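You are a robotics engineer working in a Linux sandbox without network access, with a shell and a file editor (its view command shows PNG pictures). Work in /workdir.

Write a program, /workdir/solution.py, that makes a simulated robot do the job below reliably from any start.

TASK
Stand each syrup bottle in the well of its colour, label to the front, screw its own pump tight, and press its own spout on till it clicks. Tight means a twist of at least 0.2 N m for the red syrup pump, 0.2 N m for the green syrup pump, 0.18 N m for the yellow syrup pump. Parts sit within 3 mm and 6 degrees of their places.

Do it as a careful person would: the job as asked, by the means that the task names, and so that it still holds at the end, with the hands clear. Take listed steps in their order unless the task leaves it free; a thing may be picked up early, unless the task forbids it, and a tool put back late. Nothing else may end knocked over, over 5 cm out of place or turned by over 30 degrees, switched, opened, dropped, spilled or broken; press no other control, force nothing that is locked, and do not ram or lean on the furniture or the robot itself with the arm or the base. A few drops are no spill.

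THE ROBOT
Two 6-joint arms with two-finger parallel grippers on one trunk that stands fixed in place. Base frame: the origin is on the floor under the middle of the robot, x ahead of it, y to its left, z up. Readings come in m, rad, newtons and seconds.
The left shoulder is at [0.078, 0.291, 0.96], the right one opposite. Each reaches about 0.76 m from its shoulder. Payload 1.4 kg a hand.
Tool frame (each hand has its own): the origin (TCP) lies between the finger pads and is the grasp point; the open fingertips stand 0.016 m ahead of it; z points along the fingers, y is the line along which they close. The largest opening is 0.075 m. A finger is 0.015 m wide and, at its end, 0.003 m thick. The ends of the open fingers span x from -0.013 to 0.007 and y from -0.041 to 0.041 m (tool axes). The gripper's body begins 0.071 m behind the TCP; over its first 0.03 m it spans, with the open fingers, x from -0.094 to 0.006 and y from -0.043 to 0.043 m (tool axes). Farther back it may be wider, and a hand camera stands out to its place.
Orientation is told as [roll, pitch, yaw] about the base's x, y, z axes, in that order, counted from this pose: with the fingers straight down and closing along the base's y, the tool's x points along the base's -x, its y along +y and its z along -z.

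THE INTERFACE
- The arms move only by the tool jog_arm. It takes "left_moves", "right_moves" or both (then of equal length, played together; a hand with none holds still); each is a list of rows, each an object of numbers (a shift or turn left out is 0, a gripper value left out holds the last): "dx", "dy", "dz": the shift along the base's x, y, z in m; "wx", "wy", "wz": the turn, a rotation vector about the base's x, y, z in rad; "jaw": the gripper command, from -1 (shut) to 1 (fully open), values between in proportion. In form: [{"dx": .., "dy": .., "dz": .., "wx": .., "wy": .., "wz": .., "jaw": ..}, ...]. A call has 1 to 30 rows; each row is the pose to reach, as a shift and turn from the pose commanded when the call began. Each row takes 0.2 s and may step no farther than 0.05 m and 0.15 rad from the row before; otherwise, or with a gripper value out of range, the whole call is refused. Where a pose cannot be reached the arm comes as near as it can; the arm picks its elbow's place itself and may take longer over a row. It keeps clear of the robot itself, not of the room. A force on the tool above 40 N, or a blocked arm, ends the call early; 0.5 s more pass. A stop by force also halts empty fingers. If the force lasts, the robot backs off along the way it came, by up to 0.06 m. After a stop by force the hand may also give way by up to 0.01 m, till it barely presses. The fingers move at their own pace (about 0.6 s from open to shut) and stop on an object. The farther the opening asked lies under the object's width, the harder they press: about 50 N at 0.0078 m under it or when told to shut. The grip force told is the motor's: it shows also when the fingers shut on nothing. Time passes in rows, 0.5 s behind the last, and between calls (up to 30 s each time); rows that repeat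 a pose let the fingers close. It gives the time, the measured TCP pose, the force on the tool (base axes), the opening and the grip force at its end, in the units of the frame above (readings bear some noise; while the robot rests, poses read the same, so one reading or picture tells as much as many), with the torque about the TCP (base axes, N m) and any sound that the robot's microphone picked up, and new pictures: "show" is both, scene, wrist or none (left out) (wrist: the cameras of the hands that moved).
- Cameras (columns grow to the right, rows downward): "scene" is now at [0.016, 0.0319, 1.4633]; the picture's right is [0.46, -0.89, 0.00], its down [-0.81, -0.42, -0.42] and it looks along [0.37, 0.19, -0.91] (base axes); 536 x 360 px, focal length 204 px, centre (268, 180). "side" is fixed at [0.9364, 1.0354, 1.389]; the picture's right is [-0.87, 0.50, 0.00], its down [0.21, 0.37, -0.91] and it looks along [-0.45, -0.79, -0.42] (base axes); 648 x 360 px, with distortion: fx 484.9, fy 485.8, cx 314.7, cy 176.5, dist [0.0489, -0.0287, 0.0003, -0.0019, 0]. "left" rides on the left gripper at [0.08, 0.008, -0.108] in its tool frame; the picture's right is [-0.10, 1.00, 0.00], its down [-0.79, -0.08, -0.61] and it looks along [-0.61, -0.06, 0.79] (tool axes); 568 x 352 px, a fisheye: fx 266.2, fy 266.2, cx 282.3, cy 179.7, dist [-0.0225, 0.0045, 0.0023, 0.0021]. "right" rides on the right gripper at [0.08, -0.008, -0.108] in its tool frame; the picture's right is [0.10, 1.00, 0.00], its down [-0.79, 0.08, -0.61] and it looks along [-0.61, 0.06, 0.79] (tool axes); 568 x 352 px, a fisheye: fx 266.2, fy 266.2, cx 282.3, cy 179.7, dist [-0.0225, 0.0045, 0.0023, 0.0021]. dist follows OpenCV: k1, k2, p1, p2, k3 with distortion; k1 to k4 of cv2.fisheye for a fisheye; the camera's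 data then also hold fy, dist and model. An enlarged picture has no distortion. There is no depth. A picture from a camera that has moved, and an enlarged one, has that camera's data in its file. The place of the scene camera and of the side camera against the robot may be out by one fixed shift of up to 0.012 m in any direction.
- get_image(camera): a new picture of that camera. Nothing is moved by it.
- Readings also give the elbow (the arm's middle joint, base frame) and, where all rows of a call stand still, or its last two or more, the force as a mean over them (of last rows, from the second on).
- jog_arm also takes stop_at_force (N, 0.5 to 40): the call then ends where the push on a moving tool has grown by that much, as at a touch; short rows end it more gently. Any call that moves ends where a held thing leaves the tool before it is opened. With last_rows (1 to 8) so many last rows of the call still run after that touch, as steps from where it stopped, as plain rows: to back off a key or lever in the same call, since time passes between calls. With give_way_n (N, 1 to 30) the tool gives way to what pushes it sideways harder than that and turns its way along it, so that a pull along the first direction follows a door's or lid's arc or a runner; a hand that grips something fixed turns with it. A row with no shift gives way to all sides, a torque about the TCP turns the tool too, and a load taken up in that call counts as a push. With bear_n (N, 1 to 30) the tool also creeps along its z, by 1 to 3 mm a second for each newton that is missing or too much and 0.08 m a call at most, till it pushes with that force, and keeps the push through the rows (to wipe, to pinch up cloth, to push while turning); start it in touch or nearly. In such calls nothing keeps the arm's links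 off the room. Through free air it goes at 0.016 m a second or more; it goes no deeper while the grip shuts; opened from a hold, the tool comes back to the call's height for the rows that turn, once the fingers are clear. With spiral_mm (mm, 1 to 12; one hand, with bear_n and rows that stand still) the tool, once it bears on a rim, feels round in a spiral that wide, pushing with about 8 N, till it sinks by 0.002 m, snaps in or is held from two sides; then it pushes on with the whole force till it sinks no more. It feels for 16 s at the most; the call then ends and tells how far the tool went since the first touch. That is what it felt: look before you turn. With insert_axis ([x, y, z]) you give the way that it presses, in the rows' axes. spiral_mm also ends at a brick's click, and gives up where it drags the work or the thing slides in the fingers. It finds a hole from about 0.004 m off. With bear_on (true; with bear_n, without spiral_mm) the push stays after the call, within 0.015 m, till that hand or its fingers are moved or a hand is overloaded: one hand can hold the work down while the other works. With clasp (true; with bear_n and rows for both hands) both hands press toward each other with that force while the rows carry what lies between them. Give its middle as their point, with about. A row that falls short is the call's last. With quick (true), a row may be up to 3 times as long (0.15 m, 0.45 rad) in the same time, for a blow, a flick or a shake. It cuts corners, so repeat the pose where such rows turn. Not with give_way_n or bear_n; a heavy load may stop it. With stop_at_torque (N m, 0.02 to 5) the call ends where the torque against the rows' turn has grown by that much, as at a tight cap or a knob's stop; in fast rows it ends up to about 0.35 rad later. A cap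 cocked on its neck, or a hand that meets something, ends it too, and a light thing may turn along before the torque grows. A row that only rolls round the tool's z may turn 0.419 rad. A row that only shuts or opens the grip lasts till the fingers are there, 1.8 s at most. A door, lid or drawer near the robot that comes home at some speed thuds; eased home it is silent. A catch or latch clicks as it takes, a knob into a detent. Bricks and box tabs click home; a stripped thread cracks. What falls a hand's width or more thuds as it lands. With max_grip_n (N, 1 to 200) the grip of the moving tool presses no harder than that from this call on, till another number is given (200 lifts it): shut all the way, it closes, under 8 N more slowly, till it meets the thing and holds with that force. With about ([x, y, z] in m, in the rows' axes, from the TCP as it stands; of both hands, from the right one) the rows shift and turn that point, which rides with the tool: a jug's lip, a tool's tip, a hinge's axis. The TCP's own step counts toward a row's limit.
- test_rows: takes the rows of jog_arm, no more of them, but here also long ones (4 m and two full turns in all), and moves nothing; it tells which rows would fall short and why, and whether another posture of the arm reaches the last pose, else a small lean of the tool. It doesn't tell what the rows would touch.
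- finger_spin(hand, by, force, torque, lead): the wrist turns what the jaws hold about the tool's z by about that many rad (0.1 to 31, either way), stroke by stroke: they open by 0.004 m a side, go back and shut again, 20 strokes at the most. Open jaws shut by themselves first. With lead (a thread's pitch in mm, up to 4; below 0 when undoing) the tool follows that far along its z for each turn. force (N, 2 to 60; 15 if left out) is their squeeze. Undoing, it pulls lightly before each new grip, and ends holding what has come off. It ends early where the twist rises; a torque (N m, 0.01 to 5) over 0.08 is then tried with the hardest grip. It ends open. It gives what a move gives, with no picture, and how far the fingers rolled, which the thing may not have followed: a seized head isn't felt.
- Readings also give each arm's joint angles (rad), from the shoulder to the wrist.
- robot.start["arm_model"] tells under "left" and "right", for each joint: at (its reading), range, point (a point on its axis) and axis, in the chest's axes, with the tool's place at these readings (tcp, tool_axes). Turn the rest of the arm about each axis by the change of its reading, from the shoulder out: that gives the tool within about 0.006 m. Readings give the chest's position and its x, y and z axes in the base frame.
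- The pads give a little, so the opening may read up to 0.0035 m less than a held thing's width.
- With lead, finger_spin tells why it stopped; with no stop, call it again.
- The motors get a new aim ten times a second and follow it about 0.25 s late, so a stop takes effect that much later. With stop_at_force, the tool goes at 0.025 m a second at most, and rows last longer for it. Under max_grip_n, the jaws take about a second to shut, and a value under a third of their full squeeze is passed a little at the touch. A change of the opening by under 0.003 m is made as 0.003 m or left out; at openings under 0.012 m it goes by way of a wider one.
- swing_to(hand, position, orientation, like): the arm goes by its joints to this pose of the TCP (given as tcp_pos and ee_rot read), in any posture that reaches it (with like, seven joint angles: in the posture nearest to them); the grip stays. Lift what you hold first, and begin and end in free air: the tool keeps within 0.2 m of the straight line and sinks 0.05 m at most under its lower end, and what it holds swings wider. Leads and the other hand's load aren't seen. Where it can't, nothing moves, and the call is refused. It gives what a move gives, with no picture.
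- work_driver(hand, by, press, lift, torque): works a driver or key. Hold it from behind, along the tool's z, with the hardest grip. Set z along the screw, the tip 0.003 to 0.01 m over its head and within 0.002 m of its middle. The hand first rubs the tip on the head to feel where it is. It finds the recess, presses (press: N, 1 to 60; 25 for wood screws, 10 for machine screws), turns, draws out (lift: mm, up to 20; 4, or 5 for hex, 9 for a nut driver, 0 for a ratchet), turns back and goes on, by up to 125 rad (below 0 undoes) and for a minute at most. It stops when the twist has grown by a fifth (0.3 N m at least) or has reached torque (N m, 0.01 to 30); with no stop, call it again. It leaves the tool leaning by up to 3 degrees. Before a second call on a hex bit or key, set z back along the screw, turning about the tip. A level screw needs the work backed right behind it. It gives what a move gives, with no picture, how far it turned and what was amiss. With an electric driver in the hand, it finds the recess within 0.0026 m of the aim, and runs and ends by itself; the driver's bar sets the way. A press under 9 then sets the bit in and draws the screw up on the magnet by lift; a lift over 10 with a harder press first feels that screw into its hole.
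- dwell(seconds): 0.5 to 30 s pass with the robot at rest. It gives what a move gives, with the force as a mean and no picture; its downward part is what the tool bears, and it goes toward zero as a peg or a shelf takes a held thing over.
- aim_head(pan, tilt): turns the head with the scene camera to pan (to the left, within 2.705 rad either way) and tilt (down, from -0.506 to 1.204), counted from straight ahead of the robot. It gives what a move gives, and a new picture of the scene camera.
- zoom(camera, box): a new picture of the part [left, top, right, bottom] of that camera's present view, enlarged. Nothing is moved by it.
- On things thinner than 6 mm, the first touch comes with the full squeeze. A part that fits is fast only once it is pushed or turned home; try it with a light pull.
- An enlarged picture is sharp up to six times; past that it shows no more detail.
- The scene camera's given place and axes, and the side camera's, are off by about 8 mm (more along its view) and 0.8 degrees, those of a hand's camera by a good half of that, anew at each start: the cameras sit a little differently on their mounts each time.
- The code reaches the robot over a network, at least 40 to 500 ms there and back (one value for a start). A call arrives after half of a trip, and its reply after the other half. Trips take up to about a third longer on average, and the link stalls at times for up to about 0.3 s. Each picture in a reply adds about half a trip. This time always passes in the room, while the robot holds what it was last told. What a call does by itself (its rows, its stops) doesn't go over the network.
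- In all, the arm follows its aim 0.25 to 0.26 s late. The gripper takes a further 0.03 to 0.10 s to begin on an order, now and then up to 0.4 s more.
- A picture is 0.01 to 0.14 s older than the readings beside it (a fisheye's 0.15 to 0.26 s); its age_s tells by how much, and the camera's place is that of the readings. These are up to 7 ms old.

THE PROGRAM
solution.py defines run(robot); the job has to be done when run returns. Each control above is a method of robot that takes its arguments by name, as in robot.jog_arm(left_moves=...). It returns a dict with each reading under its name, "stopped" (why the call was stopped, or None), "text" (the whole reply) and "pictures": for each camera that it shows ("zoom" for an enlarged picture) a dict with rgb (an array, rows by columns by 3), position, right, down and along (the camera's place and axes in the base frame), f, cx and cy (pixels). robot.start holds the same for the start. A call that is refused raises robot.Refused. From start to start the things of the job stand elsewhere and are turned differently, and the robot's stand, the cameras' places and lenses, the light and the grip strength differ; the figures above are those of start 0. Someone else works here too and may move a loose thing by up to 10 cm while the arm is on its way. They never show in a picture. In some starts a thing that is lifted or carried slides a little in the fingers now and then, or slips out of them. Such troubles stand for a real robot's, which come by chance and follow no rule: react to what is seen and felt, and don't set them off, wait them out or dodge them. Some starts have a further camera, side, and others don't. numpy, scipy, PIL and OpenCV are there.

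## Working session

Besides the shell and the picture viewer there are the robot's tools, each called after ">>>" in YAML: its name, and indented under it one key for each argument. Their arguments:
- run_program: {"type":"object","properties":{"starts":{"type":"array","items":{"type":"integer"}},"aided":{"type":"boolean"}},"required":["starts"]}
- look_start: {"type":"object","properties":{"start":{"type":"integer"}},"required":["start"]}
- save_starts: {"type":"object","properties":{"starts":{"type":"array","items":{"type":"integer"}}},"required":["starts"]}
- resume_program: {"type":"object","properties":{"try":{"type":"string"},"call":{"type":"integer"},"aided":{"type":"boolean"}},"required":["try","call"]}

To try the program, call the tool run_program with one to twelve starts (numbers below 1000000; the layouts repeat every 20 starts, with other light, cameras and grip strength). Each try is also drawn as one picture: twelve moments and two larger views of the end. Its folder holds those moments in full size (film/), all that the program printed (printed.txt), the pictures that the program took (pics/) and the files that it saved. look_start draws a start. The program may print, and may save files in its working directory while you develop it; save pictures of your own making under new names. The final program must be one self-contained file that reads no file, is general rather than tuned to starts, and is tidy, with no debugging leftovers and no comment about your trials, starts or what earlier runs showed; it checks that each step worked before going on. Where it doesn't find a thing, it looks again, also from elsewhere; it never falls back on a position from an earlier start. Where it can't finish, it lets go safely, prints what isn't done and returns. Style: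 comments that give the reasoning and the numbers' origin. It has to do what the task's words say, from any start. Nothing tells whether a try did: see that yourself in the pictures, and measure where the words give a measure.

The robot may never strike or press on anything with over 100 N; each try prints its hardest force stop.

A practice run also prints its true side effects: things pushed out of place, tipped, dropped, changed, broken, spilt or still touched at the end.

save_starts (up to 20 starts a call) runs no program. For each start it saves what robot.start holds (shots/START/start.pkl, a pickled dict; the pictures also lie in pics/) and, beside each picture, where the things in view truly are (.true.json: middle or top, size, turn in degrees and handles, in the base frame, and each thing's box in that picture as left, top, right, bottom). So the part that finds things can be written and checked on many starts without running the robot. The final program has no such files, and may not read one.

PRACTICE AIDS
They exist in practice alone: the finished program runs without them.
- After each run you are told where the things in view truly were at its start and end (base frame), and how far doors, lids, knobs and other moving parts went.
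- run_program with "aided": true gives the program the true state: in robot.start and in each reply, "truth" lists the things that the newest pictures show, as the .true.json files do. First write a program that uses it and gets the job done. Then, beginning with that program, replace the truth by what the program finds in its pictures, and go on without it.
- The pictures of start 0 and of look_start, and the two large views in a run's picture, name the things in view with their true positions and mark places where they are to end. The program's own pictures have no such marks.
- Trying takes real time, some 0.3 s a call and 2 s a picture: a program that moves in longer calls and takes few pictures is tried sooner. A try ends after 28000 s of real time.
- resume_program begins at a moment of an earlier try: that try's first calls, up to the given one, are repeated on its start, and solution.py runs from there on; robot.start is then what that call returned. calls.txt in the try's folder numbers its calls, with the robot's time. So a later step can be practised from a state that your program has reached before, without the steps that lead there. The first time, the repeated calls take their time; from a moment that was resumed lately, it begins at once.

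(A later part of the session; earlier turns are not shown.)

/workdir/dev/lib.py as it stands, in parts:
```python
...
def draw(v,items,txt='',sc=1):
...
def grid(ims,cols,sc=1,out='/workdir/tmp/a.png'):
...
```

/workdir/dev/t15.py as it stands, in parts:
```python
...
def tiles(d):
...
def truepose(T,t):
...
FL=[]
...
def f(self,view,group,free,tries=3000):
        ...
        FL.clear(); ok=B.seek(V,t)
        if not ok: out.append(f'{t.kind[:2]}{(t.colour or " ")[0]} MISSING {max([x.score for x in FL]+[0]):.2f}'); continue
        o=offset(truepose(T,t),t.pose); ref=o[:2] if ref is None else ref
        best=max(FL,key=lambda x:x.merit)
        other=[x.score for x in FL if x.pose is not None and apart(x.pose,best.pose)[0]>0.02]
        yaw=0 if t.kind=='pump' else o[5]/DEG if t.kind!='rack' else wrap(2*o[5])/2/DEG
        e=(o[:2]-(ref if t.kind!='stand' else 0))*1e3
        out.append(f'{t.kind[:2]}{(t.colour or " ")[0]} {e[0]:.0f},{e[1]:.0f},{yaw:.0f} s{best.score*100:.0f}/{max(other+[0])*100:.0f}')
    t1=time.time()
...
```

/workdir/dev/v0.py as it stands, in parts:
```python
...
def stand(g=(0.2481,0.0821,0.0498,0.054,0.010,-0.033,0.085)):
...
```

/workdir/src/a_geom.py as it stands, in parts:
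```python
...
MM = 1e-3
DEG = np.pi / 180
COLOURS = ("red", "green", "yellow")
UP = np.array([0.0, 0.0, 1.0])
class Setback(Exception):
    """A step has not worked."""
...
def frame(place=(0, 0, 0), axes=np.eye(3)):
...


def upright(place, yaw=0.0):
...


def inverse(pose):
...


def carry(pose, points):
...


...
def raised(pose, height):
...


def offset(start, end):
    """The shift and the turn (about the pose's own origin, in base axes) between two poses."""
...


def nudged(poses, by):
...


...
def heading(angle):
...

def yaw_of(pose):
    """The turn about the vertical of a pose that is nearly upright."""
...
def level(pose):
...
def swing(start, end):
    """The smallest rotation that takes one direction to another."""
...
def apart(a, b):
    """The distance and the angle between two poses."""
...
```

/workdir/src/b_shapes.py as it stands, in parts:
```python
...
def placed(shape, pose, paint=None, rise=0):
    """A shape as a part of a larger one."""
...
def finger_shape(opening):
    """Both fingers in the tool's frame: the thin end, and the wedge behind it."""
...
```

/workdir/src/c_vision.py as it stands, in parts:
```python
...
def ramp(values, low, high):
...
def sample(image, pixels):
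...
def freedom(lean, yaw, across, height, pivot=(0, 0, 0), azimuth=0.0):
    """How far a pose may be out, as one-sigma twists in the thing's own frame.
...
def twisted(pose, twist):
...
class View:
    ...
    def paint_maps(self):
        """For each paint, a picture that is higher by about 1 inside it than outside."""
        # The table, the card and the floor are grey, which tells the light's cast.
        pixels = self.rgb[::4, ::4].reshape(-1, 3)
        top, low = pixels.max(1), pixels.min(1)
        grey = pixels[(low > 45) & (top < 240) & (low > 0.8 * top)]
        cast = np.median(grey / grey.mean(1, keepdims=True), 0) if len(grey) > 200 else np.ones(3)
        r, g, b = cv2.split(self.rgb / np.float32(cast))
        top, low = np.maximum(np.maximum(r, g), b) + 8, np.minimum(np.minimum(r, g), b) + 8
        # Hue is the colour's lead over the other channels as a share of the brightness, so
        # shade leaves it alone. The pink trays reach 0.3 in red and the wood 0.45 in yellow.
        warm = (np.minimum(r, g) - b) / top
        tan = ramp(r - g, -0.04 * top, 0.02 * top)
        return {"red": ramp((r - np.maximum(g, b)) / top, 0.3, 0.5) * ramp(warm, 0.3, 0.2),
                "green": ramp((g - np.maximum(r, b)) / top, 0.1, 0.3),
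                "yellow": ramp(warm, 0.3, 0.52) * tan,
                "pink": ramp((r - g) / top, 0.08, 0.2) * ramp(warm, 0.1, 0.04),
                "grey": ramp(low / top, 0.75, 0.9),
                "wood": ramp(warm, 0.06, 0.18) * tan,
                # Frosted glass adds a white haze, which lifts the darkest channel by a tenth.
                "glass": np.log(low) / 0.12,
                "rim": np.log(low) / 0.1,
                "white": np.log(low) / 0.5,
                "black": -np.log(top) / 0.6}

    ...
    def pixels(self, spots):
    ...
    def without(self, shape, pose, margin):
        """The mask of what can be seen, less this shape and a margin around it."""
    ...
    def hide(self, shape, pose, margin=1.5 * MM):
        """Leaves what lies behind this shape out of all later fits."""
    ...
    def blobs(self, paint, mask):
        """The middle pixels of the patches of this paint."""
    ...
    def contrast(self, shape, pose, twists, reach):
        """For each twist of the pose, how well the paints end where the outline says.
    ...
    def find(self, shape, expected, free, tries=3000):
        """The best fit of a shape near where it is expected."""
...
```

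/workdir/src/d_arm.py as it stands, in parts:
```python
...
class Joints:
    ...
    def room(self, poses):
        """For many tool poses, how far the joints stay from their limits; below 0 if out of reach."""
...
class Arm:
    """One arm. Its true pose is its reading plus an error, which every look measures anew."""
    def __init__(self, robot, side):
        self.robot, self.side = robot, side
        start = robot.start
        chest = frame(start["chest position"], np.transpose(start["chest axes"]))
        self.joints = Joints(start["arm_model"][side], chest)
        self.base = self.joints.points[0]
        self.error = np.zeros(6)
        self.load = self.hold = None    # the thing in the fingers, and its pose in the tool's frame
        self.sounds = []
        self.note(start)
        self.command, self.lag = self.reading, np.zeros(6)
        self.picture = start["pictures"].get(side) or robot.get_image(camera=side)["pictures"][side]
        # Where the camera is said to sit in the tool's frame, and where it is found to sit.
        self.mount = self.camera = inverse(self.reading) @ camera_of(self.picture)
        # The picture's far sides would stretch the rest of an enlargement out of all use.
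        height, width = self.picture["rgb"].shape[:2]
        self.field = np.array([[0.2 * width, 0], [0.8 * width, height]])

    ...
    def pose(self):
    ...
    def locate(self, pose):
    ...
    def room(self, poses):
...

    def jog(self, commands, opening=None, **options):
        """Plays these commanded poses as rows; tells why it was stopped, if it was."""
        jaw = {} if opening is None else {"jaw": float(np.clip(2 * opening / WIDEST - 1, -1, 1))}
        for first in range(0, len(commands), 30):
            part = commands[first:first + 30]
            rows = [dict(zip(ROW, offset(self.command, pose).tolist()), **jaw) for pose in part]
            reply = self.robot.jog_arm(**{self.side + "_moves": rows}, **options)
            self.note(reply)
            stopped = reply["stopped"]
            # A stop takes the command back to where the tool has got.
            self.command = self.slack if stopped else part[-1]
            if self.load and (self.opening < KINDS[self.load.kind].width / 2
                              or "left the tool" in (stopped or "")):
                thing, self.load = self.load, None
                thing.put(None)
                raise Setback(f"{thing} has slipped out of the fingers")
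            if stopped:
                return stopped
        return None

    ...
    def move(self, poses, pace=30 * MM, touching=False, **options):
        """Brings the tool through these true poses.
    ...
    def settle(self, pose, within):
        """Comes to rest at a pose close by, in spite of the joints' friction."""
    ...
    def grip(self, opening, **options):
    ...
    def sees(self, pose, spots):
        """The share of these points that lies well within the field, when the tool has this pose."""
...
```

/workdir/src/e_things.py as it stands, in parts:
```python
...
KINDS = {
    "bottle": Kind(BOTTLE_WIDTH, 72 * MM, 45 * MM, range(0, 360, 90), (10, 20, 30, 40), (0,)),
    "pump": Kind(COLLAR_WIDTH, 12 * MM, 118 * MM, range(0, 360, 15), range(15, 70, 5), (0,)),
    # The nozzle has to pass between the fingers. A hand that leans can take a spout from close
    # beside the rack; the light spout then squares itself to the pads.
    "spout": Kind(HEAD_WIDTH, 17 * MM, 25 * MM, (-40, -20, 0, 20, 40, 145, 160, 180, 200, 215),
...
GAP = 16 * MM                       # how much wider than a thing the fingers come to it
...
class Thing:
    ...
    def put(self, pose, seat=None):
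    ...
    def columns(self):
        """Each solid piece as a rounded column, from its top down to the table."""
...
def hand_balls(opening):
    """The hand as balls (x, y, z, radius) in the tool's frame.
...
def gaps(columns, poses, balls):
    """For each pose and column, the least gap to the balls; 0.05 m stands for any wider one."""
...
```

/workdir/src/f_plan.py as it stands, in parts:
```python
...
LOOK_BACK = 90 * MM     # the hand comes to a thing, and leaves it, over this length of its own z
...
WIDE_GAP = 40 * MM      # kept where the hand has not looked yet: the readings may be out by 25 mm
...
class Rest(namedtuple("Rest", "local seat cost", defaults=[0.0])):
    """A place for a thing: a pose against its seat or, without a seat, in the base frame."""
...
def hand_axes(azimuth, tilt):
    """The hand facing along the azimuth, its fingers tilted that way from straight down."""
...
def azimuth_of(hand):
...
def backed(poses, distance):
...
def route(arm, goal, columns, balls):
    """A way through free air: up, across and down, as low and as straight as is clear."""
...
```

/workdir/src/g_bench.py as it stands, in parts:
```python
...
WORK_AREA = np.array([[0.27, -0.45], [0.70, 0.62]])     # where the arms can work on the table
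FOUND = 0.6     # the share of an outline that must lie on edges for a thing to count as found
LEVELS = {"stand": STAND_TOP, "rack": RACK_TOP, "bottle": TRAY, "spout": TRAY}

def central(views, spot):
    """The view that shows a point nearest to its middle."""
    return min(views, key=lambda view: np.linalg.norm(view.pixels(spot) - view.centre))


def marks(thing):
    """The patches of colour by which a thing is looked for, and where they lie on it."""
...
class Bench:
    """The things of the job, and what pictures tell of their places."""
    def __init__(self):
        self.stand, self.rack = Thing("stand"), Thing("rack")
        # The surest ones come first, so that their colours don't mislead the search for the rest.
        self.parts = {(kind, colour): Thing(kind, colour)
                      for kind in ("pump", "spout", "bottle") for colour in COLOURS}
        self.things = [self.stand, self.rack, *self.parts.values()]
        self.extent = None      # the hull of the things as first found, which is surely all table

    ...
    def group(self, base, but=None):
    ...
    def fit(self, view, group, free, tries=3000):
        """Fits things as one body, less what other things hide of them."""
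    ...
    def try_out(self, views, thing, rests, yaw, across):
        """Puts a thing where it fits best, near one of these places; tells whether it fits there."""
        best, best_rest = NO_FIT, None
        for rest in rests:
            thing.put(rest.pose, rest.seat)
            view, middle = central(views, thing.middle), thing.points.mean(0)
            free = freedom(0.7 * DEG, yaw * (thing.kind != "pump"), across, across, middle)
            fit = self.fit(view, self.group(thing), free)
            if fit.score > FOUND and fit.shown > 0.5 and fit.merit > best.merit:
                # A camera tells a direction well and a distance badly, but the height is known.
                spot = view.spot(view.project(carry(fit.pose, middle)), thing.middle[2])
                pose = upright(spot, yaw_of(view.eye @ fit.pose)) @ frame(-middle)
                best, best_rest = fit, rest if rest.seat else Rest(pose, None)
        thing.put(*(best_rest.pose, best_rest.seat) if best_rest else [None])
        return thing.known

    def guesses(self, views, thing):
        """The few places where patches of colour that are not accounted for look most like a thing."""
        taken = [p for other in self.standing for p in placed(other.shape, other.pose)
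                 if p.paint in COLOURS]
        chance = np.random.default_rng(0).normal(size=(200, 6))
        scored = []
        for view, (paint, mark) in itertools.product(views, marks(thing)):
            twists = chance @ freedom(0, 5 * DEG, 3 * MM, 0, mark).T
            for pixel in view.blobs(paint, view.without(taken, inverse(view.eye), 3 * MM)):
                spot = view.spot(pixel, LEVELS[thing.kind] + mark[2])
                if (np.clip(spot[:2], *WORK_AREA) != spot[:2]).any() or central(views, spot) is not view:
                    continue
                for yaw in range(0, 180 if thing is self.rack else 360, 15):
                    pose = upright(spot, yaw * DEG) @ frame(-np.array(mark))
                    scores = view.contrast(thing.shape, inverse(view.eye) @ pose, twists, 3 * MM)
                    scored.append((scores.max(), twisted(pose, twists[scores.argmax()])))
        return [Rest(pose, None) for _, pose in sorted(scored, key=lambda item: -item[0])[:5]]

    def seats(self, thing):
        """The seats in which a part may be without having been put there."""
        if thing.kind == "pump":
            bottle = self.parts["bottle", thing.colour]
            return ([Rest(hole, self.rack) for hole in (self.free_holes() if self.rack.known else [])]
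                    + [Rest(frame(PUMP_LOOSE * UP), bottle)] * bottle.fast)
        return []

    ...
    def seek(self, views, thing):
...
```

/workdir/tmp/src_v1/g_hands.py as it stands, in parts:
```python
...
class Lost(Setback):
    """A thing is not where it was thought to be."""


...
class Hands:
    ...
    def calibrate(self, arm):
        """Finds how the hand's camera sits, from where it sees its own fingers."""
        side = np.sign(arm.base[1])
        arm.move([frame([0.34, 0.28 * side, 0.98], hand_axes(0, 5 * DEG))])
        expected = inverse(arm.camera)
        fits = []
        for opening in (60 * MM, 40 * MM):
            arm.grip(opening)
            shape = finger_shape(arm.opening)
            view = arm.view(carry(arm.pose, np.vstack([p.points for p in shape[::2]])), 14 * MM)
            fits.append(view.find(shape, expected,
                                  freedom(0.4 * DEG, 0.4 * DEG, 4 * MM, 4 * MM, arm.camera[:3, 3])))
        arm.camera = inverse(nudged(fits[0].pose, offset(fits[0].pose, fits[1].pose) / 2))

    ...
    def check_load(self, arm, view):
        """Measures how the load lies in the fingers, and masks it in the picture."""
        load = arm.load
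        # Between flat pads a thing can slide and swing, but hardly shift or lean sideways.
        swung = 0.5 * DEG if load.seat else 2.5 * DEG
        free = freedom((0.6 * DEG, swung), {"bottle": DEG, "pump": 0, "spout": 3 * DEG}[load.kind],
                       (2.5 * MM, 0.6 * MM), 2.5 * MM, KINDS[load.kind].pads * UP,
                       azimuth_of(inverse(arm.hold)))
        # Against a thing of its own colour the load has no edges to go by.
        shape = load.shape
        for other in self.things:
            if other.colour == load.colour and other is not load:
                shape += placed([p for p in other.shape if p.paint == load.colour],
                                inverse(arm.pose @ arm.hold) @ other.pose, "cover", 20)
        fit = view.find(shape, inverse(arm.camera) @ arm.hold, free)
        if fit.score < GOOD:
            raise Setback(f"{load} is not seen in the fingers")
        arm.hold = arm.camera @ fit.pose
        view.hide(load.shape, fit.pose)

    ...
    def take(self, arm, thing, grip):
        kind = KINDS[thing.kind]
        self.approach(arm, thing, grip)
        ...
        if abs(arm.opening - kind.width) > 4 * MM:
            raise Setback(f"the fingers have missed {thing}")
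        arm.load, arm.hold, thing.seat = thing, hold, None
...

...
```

View /workdir/tmp/a.png

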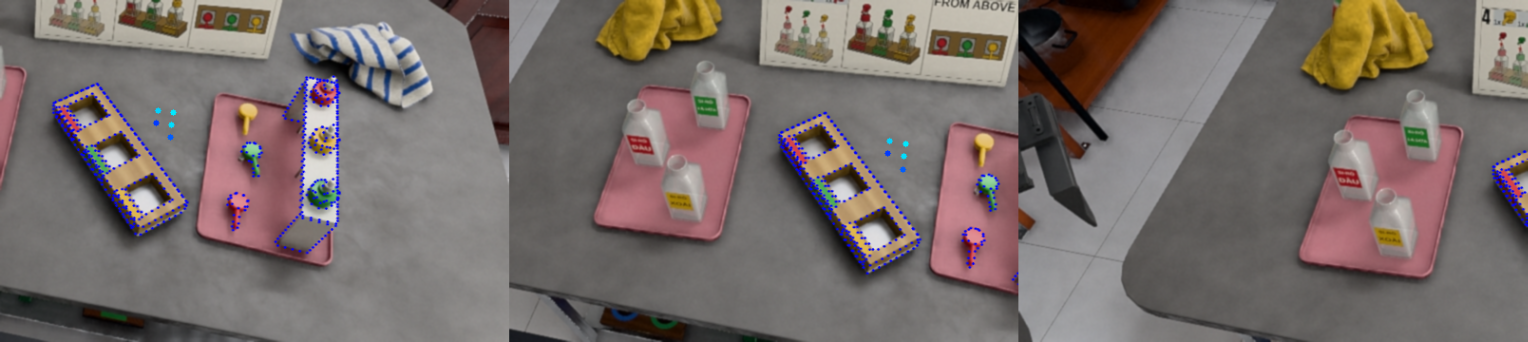

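```bash
cd /workdir/dev; cat > t16.py <<'P'
from t15 import *
V,T=tiles('../runs/032_start23'); B=Bench()
for t in B.things[:8]: B.seek(V,t)
v=V[1]
ims=[np.uint8(np.clip(np.dstack([v.maps['red'],v.maps['green'],v.maps['yellow']])*255,0,255))]
for key in (('bottle','red'),('bottle','green'),('spout','yellow')):
    t=B.parts[key]; G=B.guesses(V,t); P=truepose(T,t)
    print(key,P[:2,3],[(g.pose[:2,3].round(3),round(yaw_of(g.pose)/DEG)) for g in G])
    FL.clear(); B.try_out(V,t,[Rest(P,None)],5*DEG,5*MM); print(FL[0][1:])
    t.put(P); w=central(V,t.middle); ims.append(draw(w,[(t.shape,FL[0].pose)])); t.put(None)
grid(ims,2)
P
python3 t16.py
```

```text
('bottle', 'red') [0.493 0.319] [(array([ 0.392, -0.274]), 32), (array([ 0.4  , -0.276]), 10), (array([ 0.392, -0.274]), 30), (array([ 0.605, -0.217]), -28), (array([ 0.619, -0.214]), 13)]
(0.0, 0.0, -inf)
('bottle', 'green') [0.582 0.244] []
(np.float64(0.7714285714285715), np.float64(0.1891891891891892), np.float64(0.42088734521749255))
('spout', 'yellow') [ 0.6045 -0.186 ] [(array([0.506, 0.008]), 62), (array([0.506, 0.006]), 61), (array([0.513, 0.014]), 59), (array([0.51 , 0.002]), -69), (array([0.506, 0.008]), -69)]
(np.float64(0.631578947368421), np.float64(1.0), np.float64(0.6135202772544758))
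```

View /workdir/tmp/a.png

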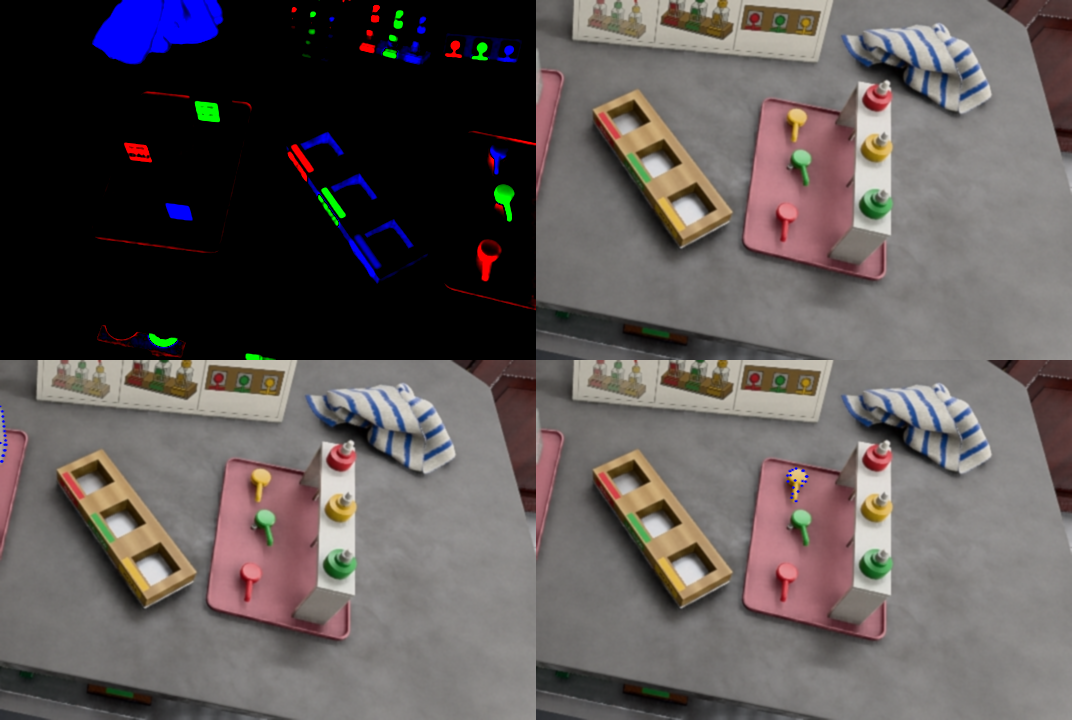

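```bash
cd /workdir; sed -i 's/view.pixels(spot) - view.centre))/view.pixels(spot) - view.size \/ 2))/' src/g_bench.py; cd dev; cat > t16.py <<'P'
from t15 import *
for d in sorted(glob.glob('../runs/032_*')):
    V,T=tiles(d); B=Bench(); B.seek(V,B.stand); B.seek(V,B.rack)
    err=B.rack.pose[:3,3]-truepose(T,B.rack)[:3,3]; o=[]
    def px(spot):
        v=central(V,spot); return sample(v.rgb,v.pixels(np.array([[spot]])))[0,0].round().astype(int)
    for c in COLOURS: o.append(px(truepose(T,B.parts['spout',c])[:3,3]+err+[0,0,0.022]))
    o.append(px(carry(B.stand.pose,[0.033,0,0]))); o.append(px(carry(B.stand.pose,[0,0.042,0]))); o.append(px(carry(B.stand.pose,[-0.034,-0.085,0])));o.append(px(carry(B.rack.pose,[0.04,0.11,-0.099]))); o.append(px(carry(B.rack.pose,[0,-0.12,-0.099])))
    print(d[-2:],*o)
P
python3 t16.py
```

```text
20 [245 146 149] [173 235 179] [252 219 141] [188 158 108] [203 168 113] [249 205  75] [118 142  93] [149 148 146]
21 [235 137 134] [176 239 170] [241 214 156] [210 172 115] [220 182 120] [238 200 102] [221 152 151] [155 152 142]
22 [214 121 123] [127 185 132] [228 194 103] [154 126  85] [162 133  88] [217 177  36] [158 105 110] [103 101  98]
23 [225 142 146] [148 212 157] [228 195 125] [180 148 106] [190 157 108] [224 184  77] [196 133 141] [131 128 127]
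24 [237 147 162] [152 221 178] [244 214 122] [173 148 112] [177 152 112] [238 201  72] [176 125 144] [118 121 130]
25 [231 129 144] [124 186 140] [245 200  90] [166 133  98] [174 141  99] [241 192  45] [174 113 127] [113 109 114]
26 [250 160 155] [175 238 169] [254 221 137] [193 159 107] [201 165 107] [250 208  88] [204 141 143] [146 143 138]
27 [226 130 139] [134 201 149] [233 197 103] [165 137  97] [170 142  97] [225 187  52] [175 121 134] [116 116 121]
28 [255 177 177] [205 255 201] [255 244 175] [228 186 123] [247 202 135] [255 232 121] [247 168 170] [171 166 155]
29 [232 159 172] [164 233 194] [235 216 157] [182 159 122] [191 166 124] [231 201  89] [199 146 164] [128 134 143]
```

```bash
cd /workdir; cat dev/rb.py; python3 - <<'P'
s=open('src/c_vision.py').read()
s=s.replace('''        # shade leaves it alone. The pink trays reach 0.3 in red and the wood 0.45 in yellow.
''','''        # shade leaves it alone. The pink trays reach 0.3 in red. The wood is near 0.27 in yellow,
        # and so is a yellow top that mirrors the lamp, so both count as partly yellow.
''')
s=s.replace('''"yellow": ramp(warm, 0.3, 0.52) * tan,''','''"yellow": (0.4 * ramp(warm, 0.1, 0.25) + 0.6 * ramp(warm, 0.3, 0.52)) * tan,''')
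open('src/c_vision.py','w').write(s)
s=open('src/g_bench.py').read()
s=s.replace('''                 if p.paint in COLOURS]
        chance''','''                 if p.paint in COLOURS + ("wood",)]
        chance''')
open('src/g_bench.py','w').write(s)
P
grep -n "view.size / 2" src/g_bench.py; cd dev; python3 t15.py '032_start2*'
```

```text
# rb.py RUN... : refits and compares with what the run found
from fv import *
np.set_printoptions(precision=1)
for run in sys.argv[1:]:
    F,P=load(run); t0=time.time(); gain=[]
    for i in range(len(F)):
        v,name,sh,E,free,tries,f=view_of(F,P,i)
        g=v.find(sh,E,free,tries)
        if f.pose is None or g.pose is None: print(run,i,name,'none'); continue
        old=v.refine(sh,f.pose,E,free,(2.5,))
        c=np.vstack([p.points for p in sh if p.paint!='cover']).mean(0)
        d=carry(inverse(f.pose)@g.pose,c)-c; a=turn_vector(inverse(f.pose)@g.pose)
        gain.append(g.merit-old.merit)
        if np.linalg.norm(d)>1*MM or np.linalg.norm(a)>1*DEG or g.score<0.7: print(run,i,name,'score %.2f->%.2f merit %.2f->%.2f'%(f.score,g.score,old.merit,g.merit),d*1e3,a/DEG)
    print(run,len(F),'fits %.2fs each, gain %.3f'%((time.time()-t0)/len(F),np.mean(gain)))
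10:    return min(views, key=lambda view: np.linalg.norm(view.pixels(spot) - view.size / 2))
start20 f609 st  -1,14,-0 s85/0 | ra  -4,-9,-0 s92/69 | pur -4,-9,0 s100/0 | pug -4,-8,0 s97/0 | puy -4,-9,0 s97/0 | spr 69,569,71 s68/0 | spg -4,-5,-1 s92/58 | spy -1,-6,-1 s92/56 | bor 7,12,-3 s97/46 | bog 9,8,2 s100/0 | boy 1,8,1 s100/0 16s
start21 f603 st  -10,-11,-0 s96/0 | ra  2,-3,0 s92/64 | pur 2,-3,0 s84/0 | pug 1,-4,0 s97/0 | puy 2,-3,0 s94/0 | spr 75,528,-109 s63/0 | spg -0,-2,0 s89/50 | spy MISSING 0.58 | bor MISSING 0.59 | bog 1,1,-0 s100/0 | boy 0,3,-0 s100/41 19s
start22 f607 st  -8,6,-0 s75/0 | ra  -0,-0,-0 s79/0 | pur -1,-1,0 s100/0 | pug -0,-0,0 s97/0 | puy -0,-0,0 s100/0 | spr -0,0,1 s84/72 | spg -1,-0,0 s87/75 | spy -2,1,1 s95/55 | bor 3,1,-0 s97/46 | bog 1,1,-0 s100/0 | boy 3,2,-0 s97/0 18s
start23 f606 st  1,-5,-0 s75/0 | ra  2,2,-0 s90/0 | pur 2,2,0 s100/0 | pug 2,2,0 s100/0 | puy 2,2,0 s100/0 | spr 61,508,-109 s67/0 | spg 1,1,0 s82/57 | spy 2,1,-0 s95/53 | bor -2,-3,3 s97/29 | bog -3,-3,-1 s100/0 | boy -0,-2,-0 s100/0 13s
start24 f604 st  26,13,1 s77/0 | ra  1,-7,1 s94/0 | pur 1,-6,0 s100/0 | pug 1,-8,0 s100/0 | puy 1,-7,0 s100/0 | spr 56,518,-110 s68/0 | spg 1,-4,0 s89/52 | spy 5,-4,0 s97/54 | bor -93,-501,-65 s92/41 | bog -0,6,1 s100/0 | boy -6,4,1 s100/0 13s
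start25 f609 st  15,-5,1 s71/0 | ra  5,-4,1 s88/0 | pur 5,-2,0 s100/0 | pug 5,-4,0 s100/0 | puy 5,-4,0 s100/0 | spr 46,507,-119 s75/0 | spg 5,-2,1 s95/61 | spy 6,-1,2 s95/57 | bor MISSING 0.59 | bog -1,4,2 s100/0 | boy -3,2,2 s100/0 16s
start26 f607 st  10,-3,-1 s76/0 | ra  -3,-6,-1 s80/64 | pur -2,-7,0 s100/0 | pug -3,-6,0 s100/0 | puy -3,-6,0 s97/0 | spr 71,546,-117 s61/0 | spg -3,-5,-1 s87/58 | spy MISSING 0.59 | bor MISSING 0.50 | bog 5,2,-0 s100/0 | boy 2,5,-0 s100/0 15s
start27 f607 st  10,13,1 s78/0 | ra  1,-8,1 s92/0 | pur 1,-7,0 s100/0 | pug 1,-9,0 s97/0 | puy 1,-8,0 s97/0 | spr 64,558,-123 s61/0 | spg 1,-4,0 s95/78 | spy 4,-3,2 s97/54 | bor 1,13,2 s100/44 | bog 5,10,1 s100/0 | boy -2,9,1 s97/0 15s
start28 f606 st  -15,4,0 s98/0 | ra  1,1,0 s90/65 | pur 1,1,0 s90/0 | pug 1,0,0 s100/0 | puy 1,1,0 s97/0 | spr 91,514,-114 s68/0 | spg 0,1,0 s97/57 | spy MISSING 0.53 | bor MISSING 0.51 | bog -2,-1,0 s100/0 | boy -0,-1,1 s100/54 19s
start29 f602 st  -20,-7,-0 s78/0 | ra  -2,2,-0 s93/60 | pur -2,2,0 s100/0 | pug -2,3,0 s94/0 | puy -2,2,0 s97/0 | spr 66,538,-110 s61/0 | spg -2,2,-0 s95/54 | spy -3,1,-0 s97/60 | bor 0,-4,6 s69/72 | bog -2,-5,-1 s100/0 | boy 2,-1,-0 s100/33 19s
```

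```bash
cd /workdir; python3 - <<'P'
s=open('src/g_bench.py').read()
a=s.index('        scored = []\n'); b=s.index('    def seats(self')
s=s[:a]+'''        scored = []
        for view, (paint, mark) in itertools.product(views, marks(thing)):
            twists = chance @ freedom(0, 5 * DEG, 3 * MM, 0, mark).T
            for pixel in view.blobs(paint, view.without(taken, inverse(view.eye), 3 * MM)):
                spot = view.spot(pixel, LEVELS[thing.kind] + mark[2])
                if (np.clip(spot[:2], *WORK_AREA) == spot[:2]).all() and central(views, spot) is view:
                    poses = [upright(spot, yaw * DEG) @ frame(-np.array(mark))
                             for yaw in range(0, 180 if thing is self.rack else 360, 15)]
                    scores = np.array([view.contrast(thing.shape, inverse(view.eye) @ pose, twists, 3 * MM)
                                       for pose in poses])
                    scored += [(scores[k].max(), twisted(poses[k], twists[scores[k].argmax()]))
                               for k in np.argsort(-scores.max(1))[:3]]
        return [Rest(pose, None) for _, pose in sorted(scored, key=lambda item: -item[0])[:9]]

'''+s[b:]
open('src/g_bench.py','w').write(s)
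P
cd dev; cat > t16.py <<'P'
from t15 import *
for d in sorted(glob.glob('../runs/032_*')):
    V,T=tiles(d); B=Bench()
    for t in B.things[:5]: B.seek(V,t)
    o=[]
    for t in B.things[5:]:
        G=B.guesses(V,t); P=truepose(T,t); good=[(0,0)];bad=[(0,0)]
        for g in G:
            FL.clear(); B.try_out(V,t,[g],5*DEG,5*MM); f=FL[0]; t.put(None)
            if f.pose is None: continue
            w=central(V,g.pose[:3,3]+0.03*UP); dd,aa=apart(level(w.eye@f.pose),P)
            (good if apart(g.pose,P)[0]<0.05 and aa<8*DEG else bad).append((round(f.merit*100),round(f.score*100)))
        o.append('%s%s %d,%d/%d,%d'%(t.kind[0],t.colour[0],*max(good),*max(bad)))
    print(d[-2:],' | '.join(o),flush=True)
P
python3 t16.py
```

```text
20 sr 83,85/62,68 | sg 88,92/55,58 | sy 83,92/57,56 | br 66,100/30,82 | bg 66,100/23,46 | by 62,100/27,41
21 sr 85,85/63,68 | sg 88,89/69,59 | sy 84,100/63,64 | br 74,100/24,41 | bg 70,100/21,31 | by 68,100/38,62
22 sr 85,84/58,79 | sg 86,87/70,64 | sy 85,95/47,53 | br 68,97/28,35 | bg 69,100/24,46 | by 70,97/25,59
23 sr 81,82/61,67 | sg 82,82/58,59 | sy 82,95/54,53 | br 67,100/21,49 | bg 66,100/23,51 | by 61,100/23,62
24 sr 83,84/64,68 | sg 86,89/55,54 | sy 83,97/55,54 | br 70,100/31,92 | bg 67,100/22,49 | by 67,100/25,56
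25 sr 80,79/66,75 | sg 91,95/57,57 | sy 84,97/57,57 | br 74,100/24,59 | bg 72,100/21,46 | by 69,100/25,49
26 sr 81,79/61,61 | sg 87,87/72,64 | sy 84,97/54,59 | br 71,100/35,50 | bg 71,100/25,56 | by 69,100/26,59
27 sr 87,89/65,67 | sg 92,95/63,75 | sy 86,97/49,54 | br 67,97/27,34 | bg 68,100/24,36 | by 65,100/29,54
28 sr 73,70/62,71 | sg 91,97/55,53 | sy 78,89/53,53 | br 74,100/25,54 | bg 71,100/25,49 | by 70,100/30,59
29 sr 84,87/62,61 | sg 89,95/65,51 | sy 85,97/55,53 | br 70,100/30,72 | bg 68,100/21,56 | by 69,100/30,46
```

```bash
cd /workdir; python3 - <<'P'
s=open('src/g_bench.py').read()
s=s.replace('''FOUND = 0.6     # the share of an outline that must lie on edges for a thing to count as found
''','''# The merit from which a thing counts as found: midway between that of true and of chance fits.
FOUND = {"stand": 0.55, "rack": 0.6, "pump": 0.6, "bottle": 0.48, "spout": 0.62}
''')
s=s.replace("if fit.score > FOUND and fit.shown > 0.5 and fit.merit > best.merit:","if fit.shown > 0.5 and fit.merit > max(best.merit, FOUND[thing.kind]):")
s=s.replace('for kind in ("pump", "spout", "bottle") for','for kind in ("pump", "bottle", "spout") for')
open('src/g_bench.py','w').write(s)
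s=open('dev/t15.py').read()
s=s.replace("other=[x.score for","other=[x.merit for").replace("s{best.score*100:.0f}","m{best.merit*100:.0f}").replace("max([x.score for x in FL]","max([x.merit for x in FL]")
s=s.replace("apart(x.pose,best.pose)[0]>0.02]","(apart(x.pose,best.pose)[0]>0.02 or apart(x.pose,best.pose)[1]>0.5)]")
open('dev/t15.py','w').write(s)
P
cd dev; python3 t15.py '032_start2*'; python3 t15.py '032_start23' x >/dev/null
```

```text
start20 f609 st  -1,14,-0 m90/25 | ra  -4,-9,-0 m81/81 | pur -4,-9,0 m92/46 | pug -4,-8,0 m88/45 | puy -4,-9,0 m84/0 | bor 7,12,1 m66/30 | bog 9,8,1 m66/23 | boy 1,8,1 m62/29 | spr -5,-5,-2 m83/56 | spg -4,-5,-1 m90/0 | spy -1,-6,-1 m82/0 22s
start21 f603 st  -10,-11,-0 m90/0 | ra  2,-3,0 m83/57 | pur 2,-3,0 m87/47 | pug 1,-4,0 m88/47 | puy 2,-3,0 m86/0 | bor 1,3,-1 m74/24 | bog 1,2,0 m70/21 | boy 0,3,-0 m68/38 | spr -1,-1,-0 m85/54 | spg -0,-2,0 m89/72 | spy 1,-2,1 m85/60 28s
start22 f607 st  -8,6,-0 m83/0 | ra  -0,-0,-0 m74/50 | pur -1,-1,0 m95/50 | pug -0,-0,0 m89/50 | puy -0,-0,0 m93/0 | bor 3,1,0 m68/28 | bog 1,1,-0 m69/24 | boy 3,2,-0 m70/25 | spr -1,0,1 m84/61 | spg -1,0,1 m87/70 | spy -2,1,1 m87/0 21s
start23 f606 st  1,-5,-1 m83/0 | ra  2,2,-0 m79/78 | pur 2,2,0 m91/49 | pug 2,2,0 m88/49 | puy 2,2,0 m91/0 | bor -2,-4,-0 m67/21 | bog -3,-3,-1 m66/23 | boy -0,-2,-0 m61/23 | spr 2,1,1 m84/48 | spg 1,1,0 m83/0 | spy 2,1,0 m81/0 18s
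start24 f604 st  26,13,1 m82/27 | ra  1,-7,1 m82/54 | pur 1,-6,0 m93/46 | pug 1,-8,0 m89/46 | puy 1,-7,0 m88/0 | bor -4,7,1 m70/31 | bog -0,6,1 m67/22 | boy -6,3,1 m67/25 | spr -2,-5,1 m82/45 | spg 1,-4,1 m87/0 | spy 5,-4,1 m85/0 19s
start25 f609 st  15,-5,1 m82/0 | ra  5,-4,1 m77/58 | pur 5,-2,0 m93/52 | pug 5,-4,0 m92/52 | puy 5,-4,0 m94/0 | bor -4,3,1 m74/24 | bog -1,4,1 m72/21 | boy -3,2,2 m69/25 | spr 2,-2,1 m80/61 | spg 5,-2,1 m89/35 | spy 6,-1,1 m83/38 22s
start26 f607 st  10,-3,-1 m84/0 | ra  -3,-6,-1 m73/53 | pur -2,-7,0 m94/48 | pug -3,-6,0 m90/48 | puy -3,-6,0 m91/0 | bor 5,4,-1 m71/35 | bog 5,2,-0 m71/25 | boy 2,4,-0 m69/26 | spr -4,-3,-1 m80/54 | spg -3,-5,-1 m89/70 | spy -1,-6,-0 m83/0 21s
start27 f607 st  10,13,1 m83/0 | ra  1,-8,1 m81/57 | pur 1,-7,0 m94/47 | pug 1,-9,0 m88/45 | puy 1,-8,0 m86/0 | bor 1,13,1 m67/27 | bog 5,10,1 m67/24 | boy -2,9,2 m65/29 | spr -2,-5,0 m87/56 | spg 1,-4,0 m93/0 | spy 4,-3,1 m85/0 20s
start28 f606 st  -15,4,0 m86/26 | ra  1,1,0 m79/59 | pur 1,1,0 m91/48 | pug 2,0,0 m88/48 | puy 1,1,0 m88/0 | bor -2,-2,-1 m74/25 | bog -2,-1,1 m71/24 | boy -0,-1,1 m70/31 | spr 1,0,0 m76/58 | spg 0,1,1 m92/0 | spy -1,1,1 m79/0 24s
start29 f602 st  -20,-7,-0 m85/0 | ra  -2,2,-0 m83/55 | pur -2,2,0 m93/47 | pug -2,3,0 m89/45 | puy -2,2,0 m86/0 | bor 0,-4,-0 m70/30 | bog -2,-5,-0 m68/22 | boy 2,-1,-0 m69/30 | spr -1,2,-1 m85/53 | spg -2,2,-1 m89/69 | spy -3,1,-0 m85/0 23s
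```

View /workdir/tmp/a.png

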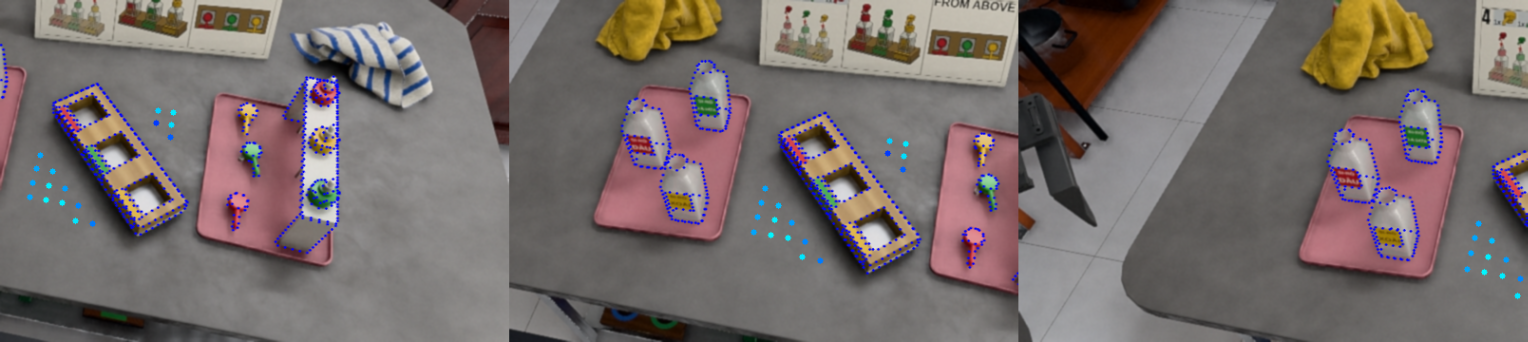

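```bash
cd /workdir; cat > src/h_hands.py <<'P'
# ---------------------------------------------------------------- looking, taking and carrying

GOOD = 0.4      # the share of an outline that must lie on edges in a hand's picture
SQUEEZE = 45    # N


class Lost(Setback):
    """A thing is not where it was thought to be."""

    def __init__(self, thing):
        super().__init__(f"{thing} is not where it was")
        self.thing = thing


class Hands:
    """Both arms at work among the things. One moves at a time, while the other is parked."""

    def __init__(self, robot, bench):
        self.bench = bench
        self.arms = [Arm(robot, side) for side in ("left", "right")]
        self.doubted = None     # a thing that seemed to have moved at the last first look

    def travel(self, arm, goal, pace=30 * MM, **options):
        path = route(arm, goal, self.bench.columns(), arm.balls(options.get("opening", 0)))
        if arm.move(path, pace, **options):
            raise Setback(f"{arm} has met something on its way")

    def park(self, arm):
        """Takes an arm out of the head's view; a load stays upright and over the table."""
        side = np.sign(arm.base[1])
        home = frame([0.22, 0.5 * side, 1.0], hand_axes(40 * DEG * side, 15 * DEG))
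        if arm.load:
            kept = upright((0, 0, 0), -azimuth_of(inverse(arm.hold))) @ inverse(arm.hold)
            home = frame([0.38, 0.38 * side, 1.03], kept[:3, :3])
        if apart(arm.pose, home)[0] > 0.05:
            self.travel(arm, home, 45 * MM)

    def back_off(self, arm):
        """Gets clear of whatever the hand or its load is at."""
        if arm.load:
            if arm.load.seat:
                arm.move([raised(arm.pose, KINDS[arm.load.kind].lift)], 8 * MM)
                arm.load.seat = None
        elif arm.at:
            arm.grip(KINDS[arm.at.kind].width + GAP)
            arm.at = None
            arm.move([backed(arm.pose, LOOK_BACK)], 15 * MM)

    def calibrate(self, arm):
        """Finds how the hand's camera sits, from where it sees its own fingers."""
        arm.move([frame([0.34, 0.28 * np.sign(arm.base[1]), 0.99], hand_axes(0, 5 * DEG))])
        free = freedom(0.4 * DEG, 0.4 * DEG, 4 * MM, 4 * MM, arm.camera[:3, 3])
        poses = []
        for opening in (60 * MM, 40 * MM):
            arm.grip(opening)
            shape = finger_shape(arm.opening)
            view = arm.view(carry(arm.pose, np.vstack([p.points for p in shape[::2]])), 14 * MM)
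            view.open[:] = 1
            fit = view.find(shape, inverse(arm.camera), free)
            poses += [fit.pose] * int(fit.score > GOOD)
        if poses:
            arm.camera = inverse(nudged(poses[0], offset(poses[0], poses[-1]) / 2))

    def check_load(self, arm, view):
        """Measures how the load lies in the fingers."""
        load = arm.load
        # Against a thing of its own colour the load has no edges to go by.
        shape = load.shape + [p for other in self.bench.standing for p in placed(
            [p for p in other.shape if p.paint == load.colour and other.kind == "pump"],
            inverse(arm.load_pose) @ other.pose, "cover", 20)]
        # Between flat pads a thing can slide and swing, but hardly shift or lean sideways. A
        # seat holds a thin tube or stem upright. Only a slide takes it farther than the first try.
        swung = 0.5 * DEG if load.seat and load.kind != "bottle" else 2.5 * DEG
        yaw = {"bottle": DEG, "pump": 0, "spout": 3 * DEG}[load.kind]
        fits = []
        for wider in (1, 3):
            free = freedom((0.6 * DEG, wider * swung), wider * yaw, (wider * 2.5 * MM, 0.6 * MM),
                           wider * 2.5 * MM, KINDS[load.kind].pads * UP, azimuth_of(inverse(arm.hold)))
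            fits.append(view.find(shape, inverse(arm.camera) @ arm.hold, free, wider * 3000))
            if fits[-1].score > 0.7:
                break
        fit = max(fits, key=lambda fit: fit.merit)
        if fit.score < GOOD:
            raise Setback(f"{load} is not seen in the fingers")
        arm.hold = arm.camera @ fit.pose

    def picture(self, arm, things, margin):
        """A view of these things and of the load, which is measured and then masked."""
        spots = [thing.spots for thing in things]
        view = arm.view(np.vstack(spots + ([carry(arm.load_pose, arm.load.points)] if arm.load else [])),
                        margin)
        if arm.load:
            self.check_load(arm, view)
            view.hide(arm.load.shape, inverse(arm.camera) @ arm.hold, 2 * MM)
        return view

    def sight(self, arm, group, margin, lean, yaw, across, height, tries):
        """Locates the hand against a group of things; gives the pose at which it seemed to be."""
        view, guide = self.picture(arm, group, margin), group[0]
        middle = carry(inverse(guide.pose), np.mean([thing.middle for thing in group], axis=0))
        free = freedom(lean, yaw * (guide.kind != "pump"), across, height, middle)
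        fit = self.bench.fit(view, group, free, tries)
        if fit.score < GOOD:
            raise Lost(guide)
        arm.locate(guide.pose @ inverse(fit.pose) @ inverse(arm.camera))
        return view.eye @ fit.pose

    def first_look(self, arm, thing):
        """After a long way the reading may be out by 25 mm and 6 degrees, and the head by as much."""
        base, error = thing.base, arm.error
        wider = 1.8 if self.doubted is base else 1
        doubted, self.doubted = self.doubted, base
        seen = self.sight(arm, self.bench.group(base), wider * 40 * MM, 2.5 * DEG, 4 * DEG,
                          wider * 12 * MM, 8 * MM, int(wider * 15000))
        # A greater jump may mean that the thing has been moved against the others.
        if doubted is not base and apart(seen, base.pose)[0] > 32 * MM:
            arm.error = error
            raise Lost(base)
        self.doubted = None

    def look(self, arm, thing, but=None):
        """Measures where the hand is against a thing, after a short way."""
        # The stand or the rack tells the hand's turn best; a thing in it has a little play.
        self.sight(arm, self.bench.group(thing.base, but), 22 * MM, 1.2 * DEG, 2 * DEG, 5 * MM, 5 * MM,
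                   6000)
        if thing.seat:
            return self.sight(arm, [thing], 14 * MM, 0.3 * DEG, 2 * DEG, 1 * MM, 2.5 * MM, 3000)
        return thing.pose

    def inspect(self, arm, thing):
        """The pose of a thing against its seat, as measured against the rest of the stand."""
        return inverse(thing.seat.pose) @ self.look(arm, thing, but=thing)

    def draw_near(self, arm, thing, pose, spot, **options):
        """Brings the hand to a pose by a thing, and locates it there.

        The first look is taken from where the hand's error can do no harm and much is in view,
        the second from as near as the spot that matters is in view.
        """
        for other in self.arms:
            if other is not arm:
                self.park(other)
        shifts = np.array([up * UP - back * heading(azimuth_of(pose))
                           for back in np.arange(0, 0.2, 0.02) for up in np.arange(0, 0.13, 0.02)])
        poses = np.array([frame(shift) @ pose for shift in shifts])
        balls = arm.balls(options.get("opening", 0))
        gap = gaps(self.bench.columns(), poses, balls).min(1)
        spots = np.vstack([other.spots[::8] for other in self.bench.group(thing.base)])
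        cost = (np.linalg.norm(shifts, axis=1) / 0.1 + 100 * (arm.room(poses) < 2 * DEG)
                + [10 * (1 - arm.sees(there, spot[None])) for there in poses])
        far = np.argmin(cost + np.maximum(WIDE_GAP - gap, 0) / (8 * MM)
                        - [3 * arm.sees(there, spots) for there in poses])
        near = np.argmin(cost + np.maximum(min(gap[0], 10 * MM) - gap, 0) / MM)
        self.travel(arm, poses[far], **options)
        self.first_look(arm, thing)
        self.travel(arm, poses[near], 15 * MM)
        self.look(arm, thing)
        if near:
            self.travel(arm, pose, 8 * MM)

    def approach(self, arm, thing, grip):
        """Brings the open fingers to either side of a thing."""
        def hand(distance):
            return backed(thing.pose @ grip, distance)

        self.draw_near(arm, thing, hand(LOOK_BACK), thing.middle, opening=KINDS[thing.kind].width + GAP)
        arm.at = thing
        arm.move([hand(LOOK_BACK / 2)], 15 * MM)
        self.look(arm, thing)
        if arm.move([hand(0)], 10 * MM, stop_at_force=12):
            raise Lost(thing)
        self.look(arm, thing)
        arm.settle(hand(0), 1.5 * MM)

    def clasp(self, arm, thing):
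        arm.grip(0, max_grip_n=SQUEEZE)
        if abs(arm.opening - KINDS[thing.kind].width) > 4 * MM:
            raise Setback(f"the fingers have missed {thing}")

    def take(self, arm, thing, grip):
        self.approach(arm, thing, grip)
        hold = inverse(arm.pose) @ thing.pose
        self.clasp(arm, thing)
        # The pads centre the thing and square it to themselves.
        pads = KINDS[thing.kind].pads * UP
        hold = frame(carry(hold, pads) * [1, 0, 1],
                     swing(hold[:3, 2], hold[:3, 2] * [1, 0, 1]) @ hold[:3, :3]) @ frame(-pads)
        arm.load, arm.hold = thing, hold
        thing.put(None)
        arm.move([raised(arm.pose, KINDS[thing.kind].lift)], 10 * MM)
        self.picture(arm, [], 18 * MM)

    def let_go(self, arm, pose, seat=None):
        arm.load.put(pose, seat)
        arm.at, arm.load = arm.load, None
        self.back_off(arm)
P
python3 - <<'P'
s=open('/workdir/src/d_arm.py').read()
s=s.replace('''        self.sounds = []
''','''        self.at = None                  # the thing that the fingers are round, held or not
        self.sounds = []
''')
s=s.replace('''    def jog(self, commands''','''    def balls(self, opening):
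        """The room that the hand and its load take, if the fingers open at least this far."""
        balls = hand_balls(max(self.opening, opening))
        if self.load:
            points = carry(self.hold, self.load.points[::5])
            balls = np.vstack([balls, np.c_[points, np.zeros(len(points))]])
        return balls

    def jog(self, commands''')
open('/workdir/src/d_arm.py','w').write(s)
P
```

```text
(no output)
```

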